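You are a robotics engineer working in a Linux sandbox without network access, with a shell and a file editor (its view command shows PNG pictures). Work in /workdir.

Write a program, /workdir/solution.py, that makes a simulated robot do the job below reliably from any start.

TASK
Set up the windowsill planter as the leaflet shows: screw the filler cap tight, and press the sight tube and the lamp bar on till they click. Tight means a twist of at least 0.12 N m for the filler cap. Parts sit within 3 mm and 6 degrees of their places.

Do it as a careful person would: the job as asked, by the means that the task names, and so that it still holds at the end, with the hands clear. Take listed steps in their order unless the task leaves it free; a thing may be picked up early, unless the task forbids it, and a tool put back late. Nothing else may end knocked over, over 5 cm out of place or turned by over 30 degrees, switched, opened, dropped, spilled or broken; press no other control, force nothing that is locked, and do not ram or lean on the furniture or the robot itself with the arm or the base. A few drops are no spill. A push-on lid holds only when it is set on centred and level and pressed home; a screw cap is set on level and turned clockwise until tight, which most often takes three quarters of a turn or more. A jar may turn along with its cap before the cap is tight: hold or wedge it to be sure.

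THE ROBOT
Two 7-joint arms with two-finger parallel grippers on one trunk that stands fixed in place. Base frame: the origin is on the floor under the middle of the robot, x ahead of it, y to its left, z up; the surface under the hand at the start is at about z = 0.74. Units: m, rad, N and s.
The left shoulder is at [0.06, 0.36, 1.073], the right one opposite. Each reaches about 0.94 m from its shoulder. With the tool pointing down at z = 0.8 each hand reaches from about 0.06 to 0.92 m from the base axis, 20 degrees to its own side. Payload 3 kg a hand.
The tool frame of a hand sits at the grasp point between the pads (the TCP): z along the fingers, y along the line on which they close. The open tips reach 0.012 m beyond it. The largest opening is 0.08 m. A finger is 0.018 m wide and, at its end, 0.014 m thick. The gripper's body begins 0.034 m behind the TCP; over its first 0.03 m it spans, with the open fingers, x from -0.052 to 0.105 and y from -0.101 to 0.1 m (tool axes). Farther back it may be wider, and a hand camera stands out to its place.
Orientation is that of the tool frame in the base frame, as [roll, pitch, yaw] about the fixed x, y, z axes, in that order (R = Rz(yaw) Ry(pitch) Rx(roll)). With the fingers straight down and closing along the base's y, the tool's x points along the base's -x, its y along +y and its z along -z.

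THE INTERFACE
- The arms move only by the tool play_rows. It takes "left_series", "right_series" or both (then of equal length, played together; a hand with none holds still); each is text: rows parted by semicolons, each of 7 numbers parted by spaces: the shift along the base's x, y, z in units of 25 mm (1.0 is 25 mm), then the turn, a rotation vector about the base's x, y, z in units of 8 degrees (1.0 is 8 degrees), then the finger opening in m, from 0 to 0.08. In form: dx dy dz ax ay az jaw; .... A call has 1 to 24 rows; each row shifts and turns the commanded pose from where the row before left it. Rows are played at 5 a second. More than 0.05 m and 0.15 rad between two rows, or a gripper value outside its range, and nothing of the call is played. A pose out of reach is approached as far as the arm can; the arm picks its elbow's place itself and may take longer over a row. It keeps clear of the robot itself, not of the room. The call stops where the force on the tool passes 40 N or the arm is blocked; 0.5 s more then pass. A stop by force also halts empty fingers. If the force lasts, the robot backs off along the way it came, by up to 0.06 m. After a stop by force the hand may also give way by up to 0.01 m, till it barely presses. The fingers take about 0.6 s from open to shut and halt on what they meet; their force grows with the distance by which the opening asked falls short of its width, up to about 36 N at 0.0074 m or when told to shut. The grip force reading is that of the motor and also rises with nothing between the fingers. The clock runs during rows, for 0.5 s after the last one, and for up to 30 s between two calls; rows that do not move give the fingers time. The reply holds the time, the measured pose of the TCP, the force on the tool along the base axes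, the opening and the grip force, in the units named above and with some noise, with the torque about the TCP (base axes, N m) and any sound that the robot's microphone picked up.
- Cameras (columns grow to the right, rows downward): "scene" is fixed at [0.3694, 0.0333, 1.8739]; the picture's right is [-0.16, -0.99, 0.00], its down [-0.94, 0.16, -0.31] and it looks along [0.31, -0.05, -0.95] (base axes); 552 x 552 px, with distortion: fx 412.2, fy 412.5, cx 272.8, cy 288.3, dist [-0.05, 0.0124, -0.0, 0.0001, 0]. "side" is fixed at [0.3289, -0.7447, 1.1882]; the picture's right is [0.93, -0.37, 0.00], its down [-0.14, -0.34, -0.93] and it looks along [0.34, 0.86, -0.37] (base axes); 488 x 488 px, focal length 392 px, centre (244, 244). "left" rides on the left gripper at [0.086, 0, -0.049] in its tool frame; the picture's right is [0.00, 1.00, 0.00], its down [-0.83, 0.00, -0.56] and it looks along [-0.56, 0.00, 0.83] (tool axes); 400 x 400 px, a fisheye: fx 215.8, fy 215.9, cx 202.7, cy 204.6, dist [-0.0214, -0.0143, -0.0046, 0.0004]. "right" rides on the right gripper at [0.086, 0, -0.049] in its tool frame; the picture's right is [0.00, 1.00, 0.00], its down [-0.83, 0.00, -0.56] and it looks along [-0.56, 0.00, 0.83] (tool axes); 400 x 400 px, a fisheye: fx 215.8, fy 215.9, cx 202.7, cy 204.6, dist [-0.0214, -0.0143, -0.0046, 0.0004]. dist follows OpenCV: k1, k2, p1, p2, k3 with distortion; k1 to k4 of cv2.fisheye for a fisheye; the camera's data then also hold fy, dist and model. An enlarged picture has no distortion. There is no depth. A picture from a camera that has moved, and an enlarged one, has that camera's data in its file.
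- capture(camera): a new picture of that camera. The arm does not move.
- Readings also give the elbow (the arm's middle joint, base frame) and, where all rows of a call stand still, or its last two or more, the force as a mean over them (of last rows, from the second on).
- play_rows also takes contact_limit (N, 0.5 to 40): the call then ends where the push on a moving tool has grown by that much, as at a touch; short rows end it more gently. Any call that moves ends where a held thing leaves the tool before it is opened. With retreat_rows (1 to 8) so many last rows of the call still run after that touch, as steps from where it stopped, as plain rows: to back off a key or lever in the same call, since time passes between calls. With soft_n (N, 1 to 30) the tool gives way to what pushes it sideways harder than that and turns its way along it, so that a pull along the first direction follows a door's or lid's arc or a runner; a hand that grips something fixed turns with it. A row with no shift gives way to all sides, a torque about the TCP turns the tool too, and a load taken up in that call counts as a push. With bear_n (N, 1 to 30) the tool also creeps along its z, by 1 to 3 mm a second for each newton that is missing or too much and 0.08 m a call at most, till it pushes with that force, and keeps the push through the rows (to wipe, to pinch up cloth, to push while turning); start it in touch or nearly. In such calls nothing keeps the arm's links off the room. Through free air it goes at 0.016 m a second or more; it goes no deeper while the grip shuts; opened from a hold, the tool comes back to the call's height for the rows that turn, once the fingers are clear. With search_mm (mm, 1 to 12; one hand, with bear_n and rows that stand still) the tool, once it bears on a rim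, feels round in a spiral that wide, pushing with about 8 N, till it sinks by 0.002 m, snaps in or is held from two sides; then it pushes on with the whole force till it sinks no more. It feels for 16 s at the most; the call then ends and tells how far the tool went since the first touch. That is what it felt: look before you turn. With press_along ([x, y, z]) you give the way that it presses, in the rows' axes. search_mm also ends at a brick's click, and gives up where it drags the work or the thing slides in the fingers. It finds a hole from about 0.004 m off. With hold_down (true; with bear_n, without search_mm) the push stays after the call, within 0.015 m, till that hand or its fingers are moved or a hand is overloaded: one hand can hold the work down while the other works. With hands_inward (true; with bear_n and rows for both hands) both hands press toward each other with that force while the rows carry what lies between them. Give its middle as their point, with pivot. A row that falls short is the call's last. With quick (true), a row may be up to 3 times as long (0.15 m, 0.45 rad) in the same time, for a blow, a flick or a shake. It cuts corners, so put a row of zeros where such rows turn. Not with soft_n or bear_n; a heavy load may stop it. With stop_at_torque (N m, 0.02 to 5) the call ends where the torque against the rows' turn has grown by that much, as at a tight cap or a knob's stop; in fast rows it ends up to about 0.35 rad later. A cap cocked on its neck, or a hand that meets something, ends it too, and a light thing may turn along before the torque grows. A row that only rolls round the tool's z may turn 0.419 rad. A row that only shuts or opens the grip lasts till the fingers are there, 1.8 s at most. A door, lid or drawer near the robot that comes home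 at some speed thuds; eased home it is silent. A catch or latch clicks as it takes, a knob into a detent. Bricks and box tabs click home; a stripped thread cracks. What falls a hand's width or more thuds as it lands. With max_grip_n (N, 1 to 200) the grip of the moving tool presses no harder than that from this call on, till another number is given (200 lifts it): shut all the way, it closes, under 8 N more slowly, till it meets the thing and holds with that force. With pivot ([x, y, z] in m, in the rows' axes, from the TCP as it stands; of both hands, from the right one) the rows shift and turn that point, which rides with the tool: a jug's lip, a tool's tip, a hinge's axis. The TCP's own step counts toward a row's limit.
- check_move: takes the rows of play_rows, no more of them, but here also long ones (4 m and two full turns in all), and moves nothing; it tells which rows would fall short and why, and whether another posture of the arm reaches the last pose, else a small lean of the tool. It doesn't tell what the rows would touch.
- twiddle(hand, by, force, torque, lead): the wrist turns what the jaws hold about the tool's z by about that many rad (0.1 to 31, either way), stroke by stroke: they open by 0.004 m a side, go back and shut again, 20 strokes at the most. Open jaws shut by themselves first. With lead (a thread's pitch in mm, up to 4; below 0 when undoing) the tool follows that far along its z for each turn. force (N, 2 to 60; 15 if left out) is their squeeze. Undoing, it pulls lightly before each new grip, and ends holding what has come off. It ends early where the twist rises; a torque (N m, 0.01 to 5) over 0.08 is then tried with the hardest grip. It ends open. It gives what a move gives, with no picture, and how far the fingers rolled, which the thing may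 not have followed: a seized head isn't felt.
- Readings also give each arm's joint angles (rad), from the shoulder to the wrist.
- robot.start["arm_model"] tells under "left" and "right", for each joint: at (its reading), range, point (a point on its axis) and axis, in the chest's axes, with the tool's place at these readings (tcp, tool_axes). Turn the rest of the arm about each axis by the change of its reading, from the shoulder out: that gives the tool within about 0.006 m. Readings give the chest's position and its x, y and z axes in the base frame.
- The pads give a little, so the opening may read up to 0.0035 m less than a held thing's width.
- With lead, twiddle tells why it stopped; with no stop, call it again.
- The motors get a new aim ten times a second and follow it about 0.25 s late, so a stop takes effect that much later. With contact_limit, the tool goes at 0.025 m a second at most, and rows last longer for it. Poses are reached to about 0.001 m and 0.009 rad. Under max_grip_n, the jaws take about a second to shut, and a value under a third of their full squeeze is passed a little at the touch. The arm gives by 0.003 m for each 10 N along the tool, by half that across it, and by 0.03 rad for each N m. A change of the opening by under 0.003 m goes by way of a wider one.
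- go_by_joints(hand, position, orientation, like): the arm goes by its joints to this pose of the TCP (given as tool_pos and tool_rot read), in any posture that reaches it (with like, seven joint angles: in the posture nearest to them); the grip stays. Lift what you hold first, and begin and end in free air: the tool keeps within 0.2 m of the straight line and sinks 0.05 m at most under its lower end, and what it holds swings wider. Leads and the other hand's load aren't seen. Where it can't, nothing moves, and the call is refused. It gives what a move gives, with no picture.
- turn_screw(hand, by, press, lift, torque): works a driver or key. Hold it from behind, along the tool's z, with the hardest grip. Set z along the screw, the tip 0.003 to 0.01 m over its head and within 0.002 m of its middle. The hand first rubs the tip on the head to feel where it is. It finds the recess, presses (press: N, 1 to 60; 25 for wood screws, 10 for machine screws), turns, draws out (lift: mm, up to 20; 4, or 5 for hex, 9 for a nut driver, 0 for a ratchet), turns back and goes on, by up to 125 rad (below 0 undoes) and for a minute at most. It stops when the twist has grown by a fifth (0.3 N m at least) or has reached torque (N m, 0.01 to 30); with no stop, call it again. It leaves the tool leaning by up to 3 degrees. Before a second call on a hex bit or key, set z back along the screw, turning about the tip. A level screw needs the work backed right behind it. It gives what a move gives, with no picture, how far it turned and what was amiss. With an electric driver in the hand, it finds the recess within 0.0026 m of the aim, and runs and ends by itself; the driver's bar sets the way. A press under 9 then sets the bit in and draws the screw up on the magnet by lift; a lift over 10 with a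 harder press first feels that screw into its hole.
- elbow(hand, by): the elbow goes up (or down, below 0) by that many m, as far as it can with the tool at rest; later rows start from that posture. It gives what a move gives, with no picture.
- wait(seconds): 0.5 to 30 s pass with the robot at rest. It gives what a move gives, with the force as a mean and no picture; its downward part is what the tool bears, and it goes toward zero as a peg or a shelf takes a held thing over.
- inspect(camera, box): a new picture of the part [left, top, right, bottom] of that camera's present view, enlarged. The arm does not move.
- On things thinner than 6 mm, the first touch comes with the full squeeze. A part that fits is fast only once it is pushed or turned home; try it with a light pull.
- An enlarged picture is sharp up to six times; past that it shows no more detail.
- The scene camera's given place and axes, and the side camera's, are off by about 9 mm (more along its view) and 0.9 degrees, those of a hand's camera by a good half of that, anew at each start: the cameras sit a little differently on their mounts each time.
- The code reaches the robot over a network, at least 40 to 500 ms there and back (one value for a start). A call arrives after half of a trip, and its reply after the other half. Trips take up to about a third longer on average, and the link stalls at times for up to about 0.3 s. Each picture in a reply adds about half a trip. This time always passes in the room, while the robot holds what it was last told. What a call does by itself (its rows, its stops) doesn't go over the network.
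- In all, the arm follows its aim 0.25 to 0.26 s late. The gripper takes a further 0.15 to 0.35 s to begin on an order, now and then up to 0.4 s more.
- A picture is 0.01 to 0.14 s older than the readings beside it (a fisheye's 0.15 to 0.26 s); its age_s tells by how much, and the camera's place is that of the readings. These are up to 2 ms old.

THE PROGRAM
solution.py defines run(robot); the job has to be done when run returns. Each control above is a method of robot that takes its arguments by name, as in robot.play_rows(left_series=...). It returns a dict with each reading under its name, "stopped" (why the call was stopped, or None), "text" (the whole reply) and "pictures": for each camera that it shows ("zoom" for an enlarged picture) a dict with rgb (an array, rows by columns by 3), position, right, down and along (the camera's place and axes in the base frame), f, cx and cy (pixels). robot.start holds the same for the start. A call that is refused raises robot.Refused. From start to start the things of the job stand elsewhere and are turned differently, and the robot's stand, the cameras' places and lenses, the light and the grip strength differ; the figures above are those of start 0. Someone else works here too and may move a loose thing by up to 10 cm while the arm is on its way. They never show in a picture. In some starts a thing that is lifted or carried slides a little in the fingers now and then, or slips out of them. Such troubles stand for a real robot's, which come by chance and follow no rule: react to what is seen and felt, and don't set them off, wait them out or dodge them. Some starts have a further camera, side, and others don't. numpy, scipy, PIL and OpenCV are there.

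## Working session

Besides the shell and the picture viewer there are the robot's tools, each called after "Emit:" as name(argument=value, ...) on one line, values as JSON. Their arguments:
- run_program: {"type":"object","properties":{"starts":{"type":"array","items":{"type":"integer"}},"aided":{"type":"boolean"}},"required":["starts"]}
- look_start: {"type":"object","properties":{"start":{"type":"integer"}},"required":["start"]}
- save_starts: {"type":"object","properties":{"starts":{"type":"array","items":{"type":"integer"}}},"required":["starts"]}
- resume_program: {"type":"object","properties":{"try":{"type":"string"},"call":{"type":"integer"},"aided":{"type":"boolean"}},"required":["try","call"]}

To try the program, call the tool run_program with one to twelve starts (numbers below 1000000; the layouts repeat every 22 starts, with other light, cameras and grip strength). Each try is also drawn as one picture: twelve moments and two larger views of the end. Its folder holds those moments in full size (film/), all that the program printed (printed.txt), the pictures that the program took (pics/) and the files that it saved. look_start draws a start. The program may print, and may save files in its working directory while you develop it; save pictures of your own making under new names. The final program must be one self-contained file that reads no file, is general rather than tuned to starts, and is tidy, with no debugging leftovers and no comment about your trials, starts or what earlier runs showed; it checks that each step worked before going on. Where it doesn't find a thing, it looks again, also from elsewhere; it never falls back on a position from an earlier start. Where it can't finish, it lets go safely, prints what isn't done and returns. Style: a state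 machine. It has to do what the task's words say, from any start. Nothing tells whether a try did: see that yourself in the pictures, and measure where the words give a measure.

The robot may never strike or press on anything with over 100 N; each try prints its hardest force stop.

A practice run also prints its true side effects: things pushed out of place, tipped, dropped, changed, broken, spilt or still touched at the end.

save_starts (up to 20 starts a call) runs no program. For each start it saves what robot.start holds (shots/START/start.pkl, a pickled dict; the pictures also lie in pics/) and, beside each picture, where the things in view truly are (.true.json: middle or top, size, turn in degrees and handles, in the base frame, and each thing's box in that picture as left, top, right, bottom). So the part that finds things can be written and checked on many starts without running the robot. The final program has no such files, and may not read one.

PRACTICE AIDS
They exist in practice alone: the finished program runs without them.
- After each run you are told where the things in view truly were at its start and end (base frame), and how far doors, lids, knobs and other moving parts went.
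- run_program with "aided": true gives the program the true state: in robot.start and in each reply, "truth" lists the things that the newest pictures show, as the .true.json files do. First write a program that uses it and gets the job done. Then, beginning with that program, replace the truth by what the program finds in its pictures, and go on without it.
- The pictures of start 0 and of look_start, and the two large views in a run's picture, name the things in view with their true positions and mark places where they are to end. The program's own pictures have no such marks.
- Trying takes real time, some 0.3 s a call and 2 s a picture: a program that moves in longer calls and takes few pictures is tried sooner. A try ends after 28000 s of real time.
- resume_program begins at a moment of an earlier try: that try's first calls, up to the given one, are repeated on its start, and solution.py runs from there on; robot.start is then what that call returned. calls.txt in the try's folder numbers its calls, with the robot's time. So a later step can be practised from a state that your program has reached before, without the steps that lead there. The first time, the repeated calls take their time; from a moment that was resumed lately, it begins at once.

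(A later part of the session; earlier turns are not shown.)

```bash
cd /workdir; cat dev/f_job.py
```

```text
# ---------------------------------------------------------------- what stands where

DECK_HEIGHT = 0.055
DECKED = SHAPES["tank"] + [solid.altered(lift=DECK_HEIGHT) for solid in SHAPES["deck"]]
SEEN = 0.6


def measure(views, thing, slack):
    """Fits a standing thing near where it is thought to be. Gives its frame and the fit's support."""
    frame, swivel = thing.frame, 0.12 * bool(HANDLING[thing.kind].spins)
    return locate(views, SHAPES[thing.kind], frame, freedoms(frame, x=0.01, y=0.01, z=0.002, yaw=swivel),
                  freedoms(frame, x=slack, y=slack, yaw=swivel))


def fit_mount(views, solids, frame):
    """Finds how a hand camera sits on its mount from its views of the tank. Gives that and the tank's frame."""
    mount = np.zeros(6)
    for slack in (0.03, 0.006, 0.003):
        fits = [(view, *locate([view], solids, frame, freedoms(frame, None, 0.01, 0.01, 0.01, 0.02, 0.02, 0.05),
                               freedoms(frame, x=slack, y=slack, z=slack / 2, yaw=2 * slack))) for view in views]
        fits = [(view, first) for view, first, support in fits if support > SEEN + 0.1]
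        if len(fits) < 4:
            raise Trouble("the pictures of the tank do not agree")
        clear, firsts = zip(*fits)
        frame, _ = refine(clear, solids, frame, freedoms(frame, x=0.02, y=0.02, yaw=0.05), firsts, mount)
        for view in views:
            view.camera = view.given.nudged(mount)
    return mount, frame


class Bench:
    """The things on the table: the tank, the parts seated on it, the loose parts and the rest."""

    def __init__(self):
        self.tank, self.seated, self.loose, self.fixed = None, [], [], []
        self.overhead, self.drift = None, np.zeros(3)

    @property
    def mounted(self):
        """The seated parts, whose frames are kept in the tank's, in the base frame."""
        return [Thing(part.kind, self.tank.frame @ part.frame) for part in self.seated]

    @property
    def things(self):
        return self.fixed + self.loose + ([self.tank] + self.mounted if self.tank else [])

    @property
    def decked(self):
        return any(part.kind == "deck" for part in self.seated)

    @property
    def planter(self):
        return DECKED if self.decked else SHAPES["tank"]

    def survey(self, robot, wanted):
        """Finds everything afresh with the scene camera."""
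        def view_of(picture):
            return View({**picture, "position": picture["position"] + self.drift})

        views = [view_of(robot.capture(camera="scene")["pictures"]["scene"])]
        for x, y in itertools.product((0.47, 0.87), (-0.36, 0.08, 0.52)):
            corners = np.array(list(itertools.product((x - 0.21, x + 0.21), (y - 0.23, y + 0.23), [TABLE])))
            views.append(view_of(robot.inspect(camera="scene", box=views[0].box(corners, 0))["pictures"]["zoom"]))
        self.overhead = Overhead(views, wood_colour(views[1:4]), (0.24, -0.62), (1.15, 0.78))
        self.find_tank(self.overhead)
        found = recognise(self.overhead, {kind: wanted.get(kind, int(kind not in HANDLING)) for kind in SOUGHT},
                          [self.tank] + self.mounted)
        self.loose = [thing for thing in found if thing.kind in HANDLING]
        self.fixed = [thing for thing in found if thing.kind not in HANDLING]
        back = max((thing.frame.p[0] + 0.19 for thing in found if thing.kind == "leaflet"), default=1.02)
        self.fixed.append(Thing("wall", upright(back, 0, TABLE, -np.pi / 2)))

    def find_tank(self, overhead):
        kind, height = ("deck", DECK_HEIGHT) if self.decked else ("tank", 0)
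        found = overhead.search(kind, [rest.raised(height) for rest in standing(kind)])
        if not found or found[0][0] < 0.7:
            raise Trouble("the tank is not to be seen")
        frame = found[0][1]
        yaw = self.tank.frame.yaw + wrap(frame.yaw - self.tank.frame.yaw, np.pi) if self.seated else frame.yaw
        self.tank = Thing("tank", upright(*frame.p[:2], TABLE, yaw))

    def correct(self, shift):
        """Takes it that the scene camera has seen everything off by a shift."""
        self.drift = self.drift + shift
        self.overhead.camera = self.overhead.camera.moved(shift)
        for thing in self.loose + self.fixed:
            thing.frame = thing.frame.moved(shift)

    def measure_tank(self, views, slack, pivot=None, swivel=0.0):
        """Fits the planter near where it was; it may also have swivelled by so much about a pivot."""
        views = [view.behind([part for part in self.mounted if part.kind != "deck"]) for view in views]
        frame = upright(*self.tank.frame.p[:2], TABLE, self.tank.frame.yaw)
        frame, support = locate(views, self.planter, frame, freedoms(frame, x=0.01, y=0.01, z=0.0015, yaw=0.05),
                                freedoms(frame, pivot, x=slack, y=slack, yaw=4 * slack + swivel))
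        if support < SEEN - 0.15:
            raise Trouble("the tank is not where it was")
        self.tank.frame = frame

    def refresh(self, view, part):
        """Corrects the places of a loose part and its neighbours."""
        for thing in self.loose:
            if norm(thing.frame.p - part.frame.p) < 0.2:
                frame, support = measure([view], thing, 0.02)
                if support > SEEN + 0.1 * (thing is not part):
                    thing.frame = frame
                elif thing is part:
                    raise Trouble(f"the {part.kind} is not where it was")


# ---------------------------------------------------------------- the job

def seat_at(spot, height):
    return Frame(vec(*spot, height) / 1000)


# The leaflet's order: each part with its seat in the tank's frame.
STEPS = [Thing("float", seat_at(WELL, 5)), Thing("deck", seat_at((0, 0), 55)),
         Thing("cap", seat_at(NECK, 72.7)), Thing("tube", seat_at(WELL, 65)),
         *[Thing(kind, seat_at(HOLES[hole], height))
           for kind, height in (("pot", 33), ("seedling", 36), ("dome", 65)) for hole in (1, 0, 2)],
         Thing("post", seat_at(SOCKET, 5)), Thing("bar", seat_at((0, 28.8), 195))]
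CAP_HOME, CAP_PITCH, CAP_TORQUE = seat_at(NECK, 65), 0.0025, 0.19

# Looks at the tank for calibration: its point in the picture's middle, heading, lean and distance.
SIGHTS = [((0, 0), 0, 0, 0.35), ((0, 0.13), 0.3, 0, 0.3), ((0, 0.05), 1.5, 0, 0.2), ((-0.12, 0), 0, -0.2, 0.36),
          ((0, -0.1), -0.3, 0, 0.22), ((0, -0.05), -1.5, 0, 0.33), ((0, 0), -2.9, 0.1, 0.27)]
# Sideways offsets, in mm, at which a part that does not go in is tried again.
RETRIES = [(0, 0), (0, 0), (1.3, 0), (-1.3, 0), (0, 1.3), (0, -1.3), (1.7, 1.7), (-1.7, -1.7), (1.7, -1.7), (-1.7, 1.7)]
DEPTH_TOLERANCE = 0.0035
MOST_SETBACKS, MOST_STATES = 14, 600


class Job:
    """The state machine. Each state is a method that gives the next one."""

    def __init__(self, robot):
        self.robot, self.bench = robot, Bench()
        self.arms = [Arm(robot, name) for name in HANDS]
        self.steps = list(STEPS)
        self.plan = self.held = self.seat = self.target = self.sight = None
        self.attempt = self.setbacks = 0
        self.dragged = False

    def run(self):
        state = self.survey
        for _ in range(MOST_STATES):
            try:
                state = state()
            except (Trouble, self.robot.Refused) as trouble:
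                print("Setback:", trouble)
                self.setbacks += 1
                state = self.recover if self.setbacks < MOST_SETBACKS else None
            if state is None:
                break
        self.finish()

    # ------------------------------------------------------------ helpers

    @property
    def arm(self):
        """The arm at work."""
        return self.arms[0]

    @property
    def how(self):
        return HANDLING[self.plan.part.kind]

    @property
    def carried(self):
        """The held part in the base frame."""
        return Thing(self.held.kind, self.arm.pose.frame @ self.held.frame)

    def holding_at(self, frame):
        """The pose that brings the held part to a frame."""
        return Pose.of(frame @ self.held.frame.inverse(), self.plan.place.heading)

    def use(self, arm):
        if arm is not self.arm:
            self.park(self.arm)
            self.arms.reverse()

    def park(self, arm):
        if norm(arm.aim.p - arm.home.p) > 0.02:
            way = Space(self.bench.things).route(arm, arm.aim, arm.home, 80)
            arm.move(*way or (arm.aim.level(arm.home.p[2]), arm.home))

    def travel(self, goal):
        opening = self.how.width if self.held else 1000 * self.arm.jaw
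        way = Space(self.bench.things).route(self.arm, self.arm.aim, goal, opening, self.held)
        if not way:
            raise Trouble("there is no free way for the hand")
        self.arm.move(way[0], way[0], way[1], way[1], goal, speed=0.14 if self.held else 0.2, rest=2)
        if self.held:
            self.feel_part()

    def feel_part(self):
        if abs(1000 * self.arm.width - self.how.width + 1) > 3.5:
            raise Trouble(f"the {self.plan.part.kind} is not between the pads")

    def look_at(self, point, heading, lean, distance):
        pose = Space(self.bench.things).vantage(self.arm, point, heading, lean, distance)
        if not pose:
            raise Trouble("there is no place to look from")
        self.travel(pose)
        return self.arm.look()

    # ------------------------------------------------------------ finding things

    def survey(self):
        for arm in self.arms:
            self.park(arm)
        self.bench.survey(self.robot, Counter(step.kind for step in self.steps))
        return self.calibrate

    def calibrate(self):
        """Finds how a hand's camera sits on its mount, from several pictures of the tank."""
        waiting = [arm for arm in self.arms if arm.wood is None]
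        if not waiting:
            return self.choose
        self.use(waiting[-1])
        arm, bench, views = self.arm, self.bench, []
        before = bench.tank.frame.p
        for (ahead, aside), heading, lean, distance in SIGHTS:
            point = bench.tank.frame.p + (ahead, arm.side * aside, 0.03)
            pose = Space(bench.things).vantage(arm, point, arm.bearing(point) + arm.side * heading, lean, distance)
            if pose:
                self.travel(pose)
                views.append(arm.look())
                if len(views) == 1:
                    bench.find_tank(Overhead(views, wood_colour(views), before - 0.27, before + 0.27))
        arm.mount, bench.tank.frame = fit_mount(views, bench.planter, bench.tank.frame)
        arm.wood = wood_colour(views)
        if len(waiting) == 2:
            bench.correct(bench.tank.frame.p - before)
        return self.calibrate

    def choose(self):
        """Plans the next move for the leaflet's next step."""
        if not self.steps:
            return None
        step, bench = self.steps[0], self.bench
        parts = [part for part in bench.loose if part.kind == step.kind]
        if not parts:
            raise Trouble(f"no {step.kind} is to be seen")
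        goal, planter = bench.tank.frame @ step.frame, [bench.tank] + bench.mounted
        self.plan = plan_step(self.arms, parts, goal, bench.things, bench.loose, bench.overhead)
        if not self.plan and bench.decked and not self.dragged:
            others = [thing for thing in bench.fixed + bench.loose + planter if thing is not parts[0]]
            self.plan = plan_drag(self.arms, parts[0], goal, others, planter)
        if not self.plan:
            raise Trouble(f"no hand can get at the {step.kind}")
        self.use(self.plan.arm)
        return self.approach

    def approach(self):
        """Looks at the part from near by, and plans again with what is seen."""
        plan, part = self.plan, self.plan.part
        self.arm.jaw = (self.how.width + JAW_PLAYS[0]) / 1000
        distance = 0.17 + 0.4 * np.ptp(SKIN[part.kind], axis=0).max()
        self.sight = self.look_at(part.skin.mean(0), plan.pick.heading, 0.1, distance)
        self.bench.refresh(self.sight, part)
        fresh = plan_move([self.arm], part, plan.goal, [thing for thing in self.bench.things if thing is not part])
        if not fresh:
            return self.choose
        self.plan = replace(fresh, purpose=plan.purpose)
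        return self.pick

    # ------------------------------------------------------------ moving a part

    def pick(self):
        plan, part, arm = self.plan, self.plan.part, self.arm
        arm.jaw = plan.opening / 1000
        self.travel(plan.pick.raised(LIFT))
        frame, support = measure([arm.look(part.skin), self.sight], part, 0.005)
        if support < SEEN:
            raise Trouble(f"the {part.kind} is not where it was")
        part.frame = frame
        plan.pick = Pose.of(frame @ plan.load.frame.inverse(), plan.pick.heading)
        arm.settle(plan.pick.raised(LIFT - 0.004))
        arm.move(plan.pick.raised(0.004), speed=0.025, contact_limit=5)
        arm.settle(plan.pick)
        arm.set_jaw(0)
        self.feel_part()
        if plan.purpose == "drag":
            return self.drag
        self.bench.loose.remove(part)
        self.held = Thing(part.kind, arm.pose.frame.inverse() @ frame)
        arm.move(arm.aim.raised(LIFT), speed=0.06)
        self.seat, self.attempt = self.bench.tank.frame.inverse() @ plan.goal, 0
        return self.align if plan.purpose == "seat" else self.set_aside

    def peek(self, hover):
        """A pose near the hover pose from which the camera sees past the held part."""
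        space = Space(self.bench.things)
        poses = [hover.moved(self.bench.tank.frame.R @ offset / 1000) for offset in self.how.peeks]
        return next((pose for pose in poses if space.free(self.arm, [pose], 0.012, self.how.width, self.held)), hover)

    def see_held(self, view):
        """Measures how the part sits in the fingers."""
        tool, frame = self.arm.pose.frame, self.carried.frame
        frame, support = locate([view], SHAPES[self.held.kind], frame,
                                freedoms(frame, tool, 0.002, 0.0005, 0.002, 0.02, 0.04, 0.01),
                                freedoms(frame, tool, x=0.005, z=0.005, pitch=0.1))
        if support < SEEN:
            raise Trouble(f"the {self.held.kind} is not seen in the fingers")
        self.held.frame = tool.inverse() @ frame

    def align(self):
        """Measures the planter and the held part from over its seat."""
        bench, arm, rise = self.bench, self.arm, self.how.entry / 1000 + HOVER
        self.travel(self.peek(self.holding_at(bench.tank.frame @ self.seat).raised(rise)))
        wide = arm.look().behind([self.carried])
        bench.measure_tank([wide], 0.015)
        self.travel(self.holding_at(bench.tank.frame @ self.seat).raised(rise))
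        close = arm.look(np.vstack([self.carried.skin, self.carried.skin - rise * UP]))
        self.see_held(close)
        bench.measure_tank([wide, close.behind([self.carried])], 0.002)
        self.target = bench.tank.frame @ self.seat
        if self.held.kind == "bar":
            post = next(part.frame for part in bench.mounted if part.kind == "post")
            frame, support = locate([wide], SHAPES["post"], post, freedoms(post, None, 0.0005, 0.0005, 0, 0.015, 0.015),
                                    freedoms(post, roll=0.03, pitch=0.03))
            if support < SEEN:
                raise Trouble("the post is not seen in its socket")
            self.target = frame @ post.inverse() @ self.target
        return self.lower

    def sink(self, target):
        """Lowers the held part till it meets something; gives how far it stays over the target."""
        arm, goal = self.arm, self.holding_at(target)
        arm.settle(goal.raised(self.how.entry / 1000 + 0.003), self.held.frame.p)
        for _ in range(4):
            before = arm.pose.p[2]
            arm.go(arm.aim.level(goal.p[2] - 0.003), speed=0.012, contact_limit=self.how.push)
            short = self.carried.frame.p[2] - target.p[2]
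            if short < DEPTH_TOLERANCE / 2 or before - arm.pose.p[2] < 0.0007:
                break
        self.feel_part()
        return short

    def lower(self):
        """Seats the part, and presses it till it clicks if it is one that does."""
        arm = self.arm
        arm.heard = ""
        seated = self.sink(self.target.moved(vec(*RETRIES[self.attempt], 0) / 1000)) < DEPTH_TOLERANCE
        if seated and self.how.click:
            arm.bear(self.how.click)
            seated = "snap" in arm.heard
        if seated:
            return self.release
        self.attempt += 1
        arm.move(arm.aim.level(self.holding_at(self.target).p[2] + self.how.entry / 1000 + HOVER), speed=0.04)
        if self.attempt == len(RETRIES):
            raise Trouble(f"the {self.held.kind} does not go in")
        return self.align

    def let_go(self):
        if self.arm.force[2] > 2.5:
            self.arm.bear(1.5)
        self.arm.set_jaw(self.plan.opening / 1000)
        self.held = None
        self.arm.move(self.arm.aim.raised(LIFT), speed=0.06, rest=2)

    def set_aside(self):
        """Stands the held part on the table for later."""
        plan = self.plan
        self.travel(self.holding_at(plan.goal).raised(self.how.entry / 1000 + HOVER))
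        self.see_held(self.arm.look(self.carried.skin))
        self.sink(plan.goal)
        self.bench.loose.append(Thing(plan.part.kind, plan.goal))
        self.let_go()
        return self.choose

    def drag(self):
        """Slides the planter by the deck's fin."""
        shift, tank = (self.plan.goal.p - self.plan.part.frame.p) * (1, 1, 0), self.bench.tank
        self.dragged = True
        self.arm.move(self.arm.aim.moved(shift), speed=0.015, contact_limit=10)
        tank.frame = tank.frame.moved(shift)
        self.let_go()
        self.bench.measure_tank([self.arm.look()], 0.01)
        return self.choose

    def release(self):
        self.let_go()
        return self.check

    def see_seated(self, kind, target):
        """Whether the hand camera shows a part at its seat."""
        solids = [solid.altered(HANDLING[kind].shown / 1000) for solid in SHAPES[kind] if solid.high > HANDLING[kind].shown / 1000]
        points = np.vstack([solid.points for solid in solids])
        view = self.arm.look(target.out(points))
        frame, support = locate([view], solids, target, freedoms(target, None, 0.002, 0.002, 0.002, 0.02, 0.02, 0.01),
                                freedoms(target, x=0.004, y=0.004))
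        return support > 0.3 and norm((frame.out(points) - target.out(points)).mean(0)) < 0.004

    def check(self):
        step = self.steps[0]
        if not self.see_seated(step.kind, self.target):
            print(f"the {step.kind} is not seen at its seat")
        self.bench.seated.append(Thing(step.kind, self.seat))
        self.steps.pop(0)
        return self.tighten if step.kind == "cap" else self.choose

    # ------------------------------------------------------------ the cap

    def cap_grip(self, heading):
        return Pose.at((self.bench.tank.frame @ CAP_HOME).p + 0.0183 * UP, heading)

    def stroke_of(self, arm):
        """The longest run of headings, clockwise, through which an arm can turn the cap."""
        space = Space([thing for thing in self.bench.things if thing.kind != "cap"])
        headings = arm.bearing(self.cap_grip(0).p) + np.arange(3.6, -3.7, -0.1)
        runs = itertools.groupby(headings, lambda heading: space.free(arm, [self.cap_grip(heading)], 0.004, 44))
        return max((list(run) for free, run in runs if free), key=len, default=[])[1:-1]

    def snug(self):
        """Turns the cap on by small steps under a firm push; whether the twist rose to that of a tight one."""
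        arm, twists = self.arm, [0.0]
        arm.bear(16)
        for _ in range(40):
            arm.move(Pose.at(arm.aim.p, arm.aim.heading - 0.007))
            twists.append(arm.moment[2])
            if np.mean(twists[-3:]) > CAP_TORQUE:
                return True
        return False

    def tighten(self):
        """Screws the cap down, stroke by stroke."""
        stroke, arm = max(((self.stroke_of(arm), arm) for arm in self.arms), key=lambda option: len(option[0]))
        if len(stroke) < 5:
            raise Trouble("there is no room to turn the cap")
        self.use(arm)
        first, last = stroke[0], max(stroke[-1], stroke[0] - 4.3)
        arm.jaw = 0.046
        self.travel(self.cap_grip(first).raised(LIFT))
        self.bench.measure_tank([arm.look()], 0.015)
        arm.settle(self.cap_grip(first).raised(0.025))
        arm.move(self.cap_grip(first), speed=0.025, contact_limit=5)
        tight = False
        for _ in range(int(30 / (first - last)) + 1):
            arm.move(self.cap_grip(first))
            arm.settle(self.cap_grip(first))
            arm.set_jaw(0)
            self.feel_part()
            arm.bear(6)
            end = Pose.at(arm.aim.p - CAP_PITCH * (first - last) / (2 * np.pi) * UP, last)
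            tight = not arm.go(end, swing=0.3, stop_at_torque=0.14) and self.snug()
            arm.bear(1.5)
            arm.set_jaw(0.046)
            if tight:
                break
        arm.move(arm.aim.raised(LIFT), speed=0.06, rest=2)
        neck = self.bench.tank.frame @ CAP_HOME
        self.bench.seated[-1].frame = CAP_HOME
        if not (tight and self.see_seated("cap", neck)):
            print("the cap is not tight")
        middle = self.bench.tank.frame.p + 0.06 * UP
        self.bench.measure_tank([self.look_at(middle, arm.bearing(middle), 0, 0.26)], 0.008, neck, 0.3)
        return self.choose

    # ------------------------------------------------------------ when things go wrong

    def recover(self):
        """Puts back what is held and clears the view."""
        arm = self.arm
        if self.held and arm.width > 0.005:
            back = Pose.of(self.plan.part.frame @ self.held.frame.inverse(), self.plan.pick.heading)
            self.travel(back.raised(LIFT))
            arm.go(back.raised(-0.003), speed=0.02, contact_limit=3)
        self.held = None
        if arm.jaw == 0:
            arm.set_jaw(arm.width + JAW_PLAYS[0] / 1000)
        arm.go(arm.aim.raised(LIFT), speed=0.06)
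        return self.survey

    def finish(self):
        for arm in self.arms:
            self.park(arm)
        if self.steps:
            print("Not done:", ", ".join(step.kind for step in self.steps))
        else:
            print("The planter is set up.")


def run(robot):
    Job(robot).run()
```

```bash
cd /workdir; cat dev/t_trace.py dev/t_common.py tmp/fits.py tmp/ed.py tmp/odd.py tmp/show.py; ls tmp/*.py; ls runs; nproc; free -g
```

```text
# ================= development trace (never part of the final program)
import builtins, os, pickle, signal, sys, time, traceback
np.set_printoptions(suppress=True, precision=1, linewidth=200)
_T = dict(job=None, truth=[], pic=0, fits=[])
def log(*a):
    with open('log.txt', 'a') as f: builtins.print(*a, file=f)
def print(*a):
    builtins.print(*a); log('PRINT', *a)
def _late(*_):
    log('WATCHDOG', [f.name for f in traceback.extract_stack()][-14:]); pickle.dump(_T['fits'], open('fits.pkl', 'wb')); os._exit(3)
signal.signal(signal.SIGALRM, _late); signal.alarm(WATCHDOG if 'WATCHDOG' in globals() else 3000)

class _Robot:
    def __init__(self, robot): self._r = robot; self.start = robot.start; self.Refused = robot.Refused; self.n = 0; self.t = 0
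    def __getattr__(self, name):
        def call(**k):
            w = time.time(); r = getattr(self._r, name)(**k); self.n += 1; self.t = r.get('time_s', self.t)
            h = 'right' if 'right_series' in k else 'left' if 'left_series' in k else _T['job'].arm.name
            with open('calls.log', 'a') as out:
                head = (self.n, '%.1f real %.1f' % (self.t, time.time() - w), '<'.join([f.name for f in traceback.extract_stack(limit=6)][-3::-1]))
                if h + '_tool_rot' in r:
                    f = read_frame(r, h)
                    builtins.print(*head, h[0], 'rows', k.get(h + '_series', '').count(';') + 1, np.round(1000 * f.p, 1), 'h %.2f' % f.yaw, 'F', vec(*r[h + '_ft_force']), 'M', r[h + '_moment'], 'w %.1f' % (1000 * r[h + '_grip_width']), r.get('stopped') or '', r.get('heard') or '', file=out)
                else: builtins.print(*head, name, file=out)
            if r.get('pictures'):
                _T['truth'] = r.get('truth', []); _T['pic'] = self.n
            if h + '_tool_rot' in r and (r.get('stopped') or r.get('heard') or 'out of reach' in r['text']):
                a = _T['job'].arm
                log('     #%d' % self.n, (r.get('stopped') or '').split('): ')[-1][:70], r.get('heard') or '', 'REACH' * ('out of reach' in r['text']), 'F', vec(*r[a.name + '_ft_force']), 'z%.4f' % r[a.name + '_tool_pos'][2])
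            return r
        return call

_view_init = View.__init__
def _init(self, picture, mount=np.zeros(6)):
    _view_init(self, picture, mount); self.number, self.truth = _T['pic'], _T['truth']
    self.meta = {k: v for k, v in picture.items() if k != 'rgb'}; self.mount = mount.copy()
View.__init__ = _init

_KIND = {id(v): k for k, v in SHAPES.items()}; _KIND[id(DECKED)] = 'tank'
def _error(kind, frame, truth):
    pts = frame.out(np.vstack([s.points for s in SHAPES[kind] if s.colour]))
    own = np.vstack([s.points for s in BULK[kind]] + [[(0, 0, 0)]]); mid = frame.out((own.min(0) + own.max(0)) / 2)
    ts = [t for t in truth if t['name'].split()[-1] == kind]
    if not ts: return ''
    t = min(ts, key=lambda t: norm(mid - t['centre']))
    e = 1000 * (mid - t['centre'])
    return 'err %s tilt %.1f/%d' % (e, np.degrees(frame.tilt), t['tilt']) + (' yaw %.1f' % np.degrees(wrap(frame.yaw - np.radians(t['yaw']), np.pi / 2)) if kind in ('tank', 'deck', 'bar', 'post') else '')
_locate = locate
def locate(views, solids, frame, ways, slack):
    out, support = _locate(views, solids, frame, ways, slack)
    who = sys._getframe(1).f_code.co_name
    if who == 'measure': who = sys._getframe(2).f_code.co_name
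    kind = _KIND.get(id(solids)) or sys._getframe(1).f_locals.get('kind')
    if who != '<listcomp>' and who != 'fit_mount': log('   fit %-12s %-8s #%s sup %.2f n%s moved %s' % (who, kind, [v.number for v in views], support, [len(outline(v, solids, out)[0]) for v in views], 1000 * (out.p - frame.p)), _error(kind, out, views[0].truth))
    P = lambda f: (f.p, f.R); S = lambda s: dict(s.__dict__, points=None)
    _T['fits'].append(dict(who=who, kind=kind, views=[dict(number=v.number, meta=v.meta, mount=v.mount, truth=v.truth, screens=[(S(s), P(f)) for s, f in v.screens]) for v in views], solids=[S(s) for s in solids], frame=P(frame), ways=ways, slack=slack, out=P(out), support=support))
    return out, support

def _traced(name):
    inner = getattr(Job, name)
    def state(self):
        if name not in ('approach', 'release', 'lower', 'check'): log('%s t=%.0f #%d cpu %.0f' % (name, self.robot.t, self.robot.n, time.process_time()), self.steps[0].kind if self.steps else '')
        try: nxt = inner(self)
        except Exception as e:
            log('  EXC', repr(e), [f.name + ':%d' % f.lineno for f in traceback.extract_tb(e.__traceback__)[1:]]); raise
        p = self.plan
        if name in ('choose', 'approach') and p and nxt:
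            log('  plan %s %s worth %.2f at %.3f,%.3f h %.2f lean %.2f -> h %.2f %s' % (p.part.kind, p.arm.name, p.worth, *p.part.frame.p[:2], p.pick.heading, -np.arcsin((about_z(-p.pick.heading) @ p.pick.frame.R)[0, 2]), p.place.heading, 'open %d ' % p.opening + ('' if p.purpose == 'seat' else p.purpose.upper() + ' %.2f,%.2f' % tuple(p.goal.p[:2]))))
        if name == 'survey': log('  found', ' '.join('%s(%.2f,%.2f)' % (t.kind[:4], *t.frame.p[:2]) for t in self.bench.things))
        if name == 'calibrate': log('  mount', self.arm.name, 1000 * self.arm.mount, 'drift', 1000 * self.bench.drift, _error('tank', self.bench.tank.frame, _T['truth']))
        if name == 'pick': log('  width %.1f' % (1000 * self.arm.width))
        return nxt
    setattr(Job, name, state)
for _n in STATES if 'STATES' in globals() else 'survey calibrate choose approach pick align lower set_aside drag release check tighten recover search finish'.split():
    if hasattr(Job, _n): _traced(_n)
_settle = Arm.settle
def _settled(self, goal, point=np.zeros(3)):
    n = self.robot.n; _settle(self, goal, point)
    with open('calls.log', 'a') as out: builtins.print('   settled in', self.robot.n - n, 'goal', np.round(1000 * goal.p, 1), 'err', 1000 * (self.pose.frame.out(point) - goal.frame.out(point)), 'rot', 1000 * turn_of(self.pose.frame.R @ goal.frame.R.T), file=out)
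Arm.settle = _settled
_sink = Job.sink
def _sunk(self, target):
    short = _sink(self, target); log('  sink short %.1f try %d off %s F %s' % (1000 * short, self.attempt, 1000 * (self.carried.frame.p - target.p)[:2], self.arm.force)); return short
Job.sink = _sunk
_snug = Job.snug
def _snugged(self):
    h = self.arm.aim.heading; ok = _snug(self); log('  snug', ok, 'by %.3f' % (h - self.arm.aim.heading), 'F', self.arm.force, 'Mz %.2f' % self.arm.moment[2], 'z %.4f' % self.arm.pose.p[2]); return ok
Job.snug = _snugged

def run(robot):
    robot = _Robot(robot); job = _T['job'] = Job(robot)
    try: job.run()
    finally:
        pickle.dump(_T['fits'], open('fits.pkl', 'wb'))
        T = robot.capture(camera='scene').get('truth', [])
        log('END t=%.0f calls %d cpu %.0f' % (robot.t, robot.n, time.process_time()))


import pickle
np.set_printoptions(suppress=True, precision=4, linewidth=170)
def arms_of(robot, headings=(0, 0)):
    if "arm_model" not in robot.start:
        old = pickle.load(open("/workdir/shots/1/start.pkl", "rb"))
        robot.start["arm_model"] = old["arm_model"]
    arms = [Arm(robot, h) for h in HANDS]
    for a, h in zip(arms, headings):
        a.aim = Pose.of(a.aim.frame, h)
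    return arms
def say(a, tag=""):
    L = a.reply
    extra = [l for l in L['text'].split('\n') if not l.startswith(('time_s','left_','right_','chest','stops so','stopped in','left joints','right joints'))]
    print(f"{tag} t={L['time_s']:.1f}", a.name[0], a.pose.p, 'h%.2f' % a.pose.heading, 'e', np.round((a.pose.p - a.aim.p) * 1000, 1), 'F', a.force, 'M', a.moment, 'w', a.width, (L['stopped'] or '')[:70], extra or '', L.get('heard', '-'))
def tell(robot, *names):
    T = robot.capture(camera='scene')['truth']
    print('   TRUTH', [(t['name'].split()[-1], t['centre'], t['yaw'], t['tilt'], t['foot_top_z']) for t in T if t['name'].split()[-1] in names])
def zoom(a, P, half):
    f = a.pose.frame; c = f.out(CAMERA_AT)
    A = f.R @ np.array([[0,1,0],[-.827,0,-.562],[-.562,0,.827]]).T
    v = A.T @ (np.array(P) - c); th = np.arctan2(np.hypot(v[0], v[1]), v[2]); u = v[:2] / np.hypot(v[0], v[1]) * th * 215.8 + [202.7, 204.6]
    r = half / np.linalg.norm(v) * 215.8
    box = np.clip([u[0]-r, u[1]-r, u[0]+r, u[1]+r], 0, 399).astype(int).tolist()
    return a.robot.inspect(camera=a.name, box=box)['pictures']['zoom']
def over(a, p, yaw, z=.93, lean=0):
    if a.aim.p[2] < z: a.go(a.aim.level(z), speed=.12)
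    a.go(Pose.at((p[0], p[1], z), yaw, lean))
def pick(a, p, yaw, jaw, z=.93, lean=0):
    a.jaw = jaw; over(a, p, yaw, z, lean)
    a.go(Pose.at(vec(*p) + .008 * UP, yaw, lean), speed=.12); a.go(Pose.at(p, yaw, lean), speed=.02)
    a.set_jaw(0); say(a, 'picked')
import builtins
def print(*a, **k):
    with open('log.txt', 'a') as f: builtins.print(*a, file=f, **k)
import signal, os
def _late(*_):
    import traceback
    print('WATCHDOG', ''.join(traceback.format_stack()[-6:])); os._exit(3)
signal.signal(signal.SIGALRM, _late); signal.alarm(900)
from lib import *
def solid(d):
    s=Solid(d['colour'],1000*d['half'],1000*d['corner'],1000*d['profile'],1000*d['at']); return s
@functools.cache
def index(run):
    calls=[int(l.split()[0]) for l in open(f'runs/{run}/calls.log') if l.split()[-1] in('capture','inspect')]
    files=[f for f in sorted(glob.glob(f'runs/{run}/pics/*.png'),key=lambda f:int(os.path.basename(f).split('_')[0])) if '/000_' not in f]
    if len(calls)!=len(files): print('count differs',run,len(calls),len(files))
    return dict(zip(calls,files))
def picture(run,number): return index(run)[number]
def view(run,v,mount=None):
    p=dict(v['meta']); p['rgb']=cv2.imread(picture(run,v['number']))[:,:,::-1].copy()
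    V=View(p,v['mount'] if mount is None else mount); V.screens=[(solid(s),Frame(*f)) for s,f in v['screens']]; V.truth=v['truth']; V.number=v['number']; return V
def fits(run): return pickle.load(open(f'runs/{run}/fits.pkl','rb'))
def get(run,number,who=None,kind=None):
    for f in fits(run):
        if f['views'][0]['number']==number and (not who or f['who']==who) and (not kind or f['kind']==kind):
            return [view(run,v) for v in f['views']],[solid(s) for s in f['solids']],Frame(*f['frame']),f['ways'],f['slack'],Frame(*f['out']),f
def nearest(truth,kind,p): return min([t for t in truth if kind_of(t)==kind],key=lambda t:norm((vec(*t['centre'])-p)[:2]))
def sheet(ims,cols,out='tmp/m1.png',size=400):
    ims=[cv2.resize(i,(size,size),interpolation=cv2.INTER_AREA) for i in ims]; ims+=[np.zeros_like(ims[0])]*(-len(ims)%cols)
    cv2.imwrite(out,np.vstack([np.hstack(ims[i:i+cols]) for i in range(0,len(ims),cols)]))
def sub(path, old, new):
    path='/workdir/dev/'+path
    s=open(path).read(); assert s.count(old)==1,(path,old[:60],s.count(old)); open(path,'w').write(s.replace(old,new))
def swap(path, start, end, new):
    """replace from start marker up to (not including) end marker"""
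    path='/workdir/dev/'+path
    s=open(path).read(); assert s.count(start)==1,(path,start,s.count(start)); i=s.index(start); j=s.index(end,i+len(start)) if end else len(s)
    open(path,'w').write(s[:i]+new+s[j:])
import sys, re, glob
# prints the unusual lines of run logs
for d in sys.argv[1:]:
    print('==', d); last=None; seen={}
    for l in open(d+'/log.txt'):
        l=l.rstrip(); show=False
        m=re.match(r'(\w+) t=(\d+) #(\d+)',l)
        if m: last=m.group(0)
        if l.startswith('   fit'):
            sup=float(re.search(r'sup ([\d.]+)',l).group(1)); e=re.search(r'err \[([^\]]*)\]',l)
            e=[float(x) for x in e.group(1).split()] if e else [0,0,0]
            big=max(abs(e[0]),abs(e[1]))
            if 'refresh' in l: show = False
            else: show = sup<0.62 or big>2.6 or abs(e[2])>3.5
        elif 'EXC' in l or 'WATCHDOG' in l or 'REACH' in l or 'ASIDE' in l or 'DRAG' in l or 'END' in l or 'thud' in l or 'left the' in l or 'passed its' in l: show=True
        elif 'sink short' in l: show=float(l.split()[2])>3
        elif 'snug' in l: show='False' in l
        elif l.startswith('PRINT') and 'Setback' not in l: show=True
        if show:
            key=re.sub(r'[-\d.]+','',l)[:45].replace(' ',''); seen[key]=seen.get(key,0)+1
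            if seen[key]<=2: print('[%s]'%last, re.sub(r'\s+',' ',l)[:175])
from fits import *
# show.py start:number[:who[:kind]] ...   (run prefix from RUN)
ims=[]
for a in sys.argv[1:]:
    s,n,*rest=a.split(':'); run=os.environ.get('RUN','024')+'_start'+s
    g=get(run,int(n),*rest)
    if not g or (rest and rest[0]=='raw'): ims.append(cv2.imread(picture(run,int(n)))); continue
    vs,S,frame,ways,slack,out,f=g
    ims.append(cv2.resize(draw(vs[0],[(S,out)],2),(800,800)))
sheet(ims,min(len(ims),4),size=int(os.environ.get('SIZE',420)))
tmp/cal1.py
tmp/ed.py
tmp/final.py
tmp/fits.py
tmp/g3.py
tmp/geo.py
tmp/geo2.py
tmp/ik.py
tmp/lib.py
tmp/loop.py
tmp/mont.py
tmp/odd.py
tmp/prof.py
tmp/show.py
tmp/t1.py
tmp/t_cal.py
tmp/t_cal2.py
tmp/t_cal3.py
tmp/t_cal4.py
tmp/t_cal5.py
tmp/t_cal6.py
tmp/t_cal7.py
tmp/t_find.py
tmp/t_flip.py
tmp/t_leaf.py
tmp/t_mov.py
tmp/t_mt.py
tmp/t_parts.py
tmp/t_plan.py
tmp/t_post.py
tmp/t_shape.py
tmp/t_why.py
tmp/tab.py
tmp/w.py
001_start0
004_start5
005_start1
006_start1
006_start8
007_start8
008_start1
009_start1
010_start8
011_start8
012_start8
013_start8
014_start8
015_start8
016_start8
017_start8
019_start22
020_start25
020_start26
020_start27
020_start29
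020_start34
020_start36
020_start37
020_start38
020_start41
020_start43
021_start1
022_start10
022_start6
023_start6
024_start44
024_start48
024_start49
024_start51
024_start53
024_start55
024_start58
024_start59
024_start60
024_start61
024_start64
024_start65
2
               total        used        free      shared  buff/cache   available
Mem:               3           0           3           0           0           3
Swap:              0           0           0
```

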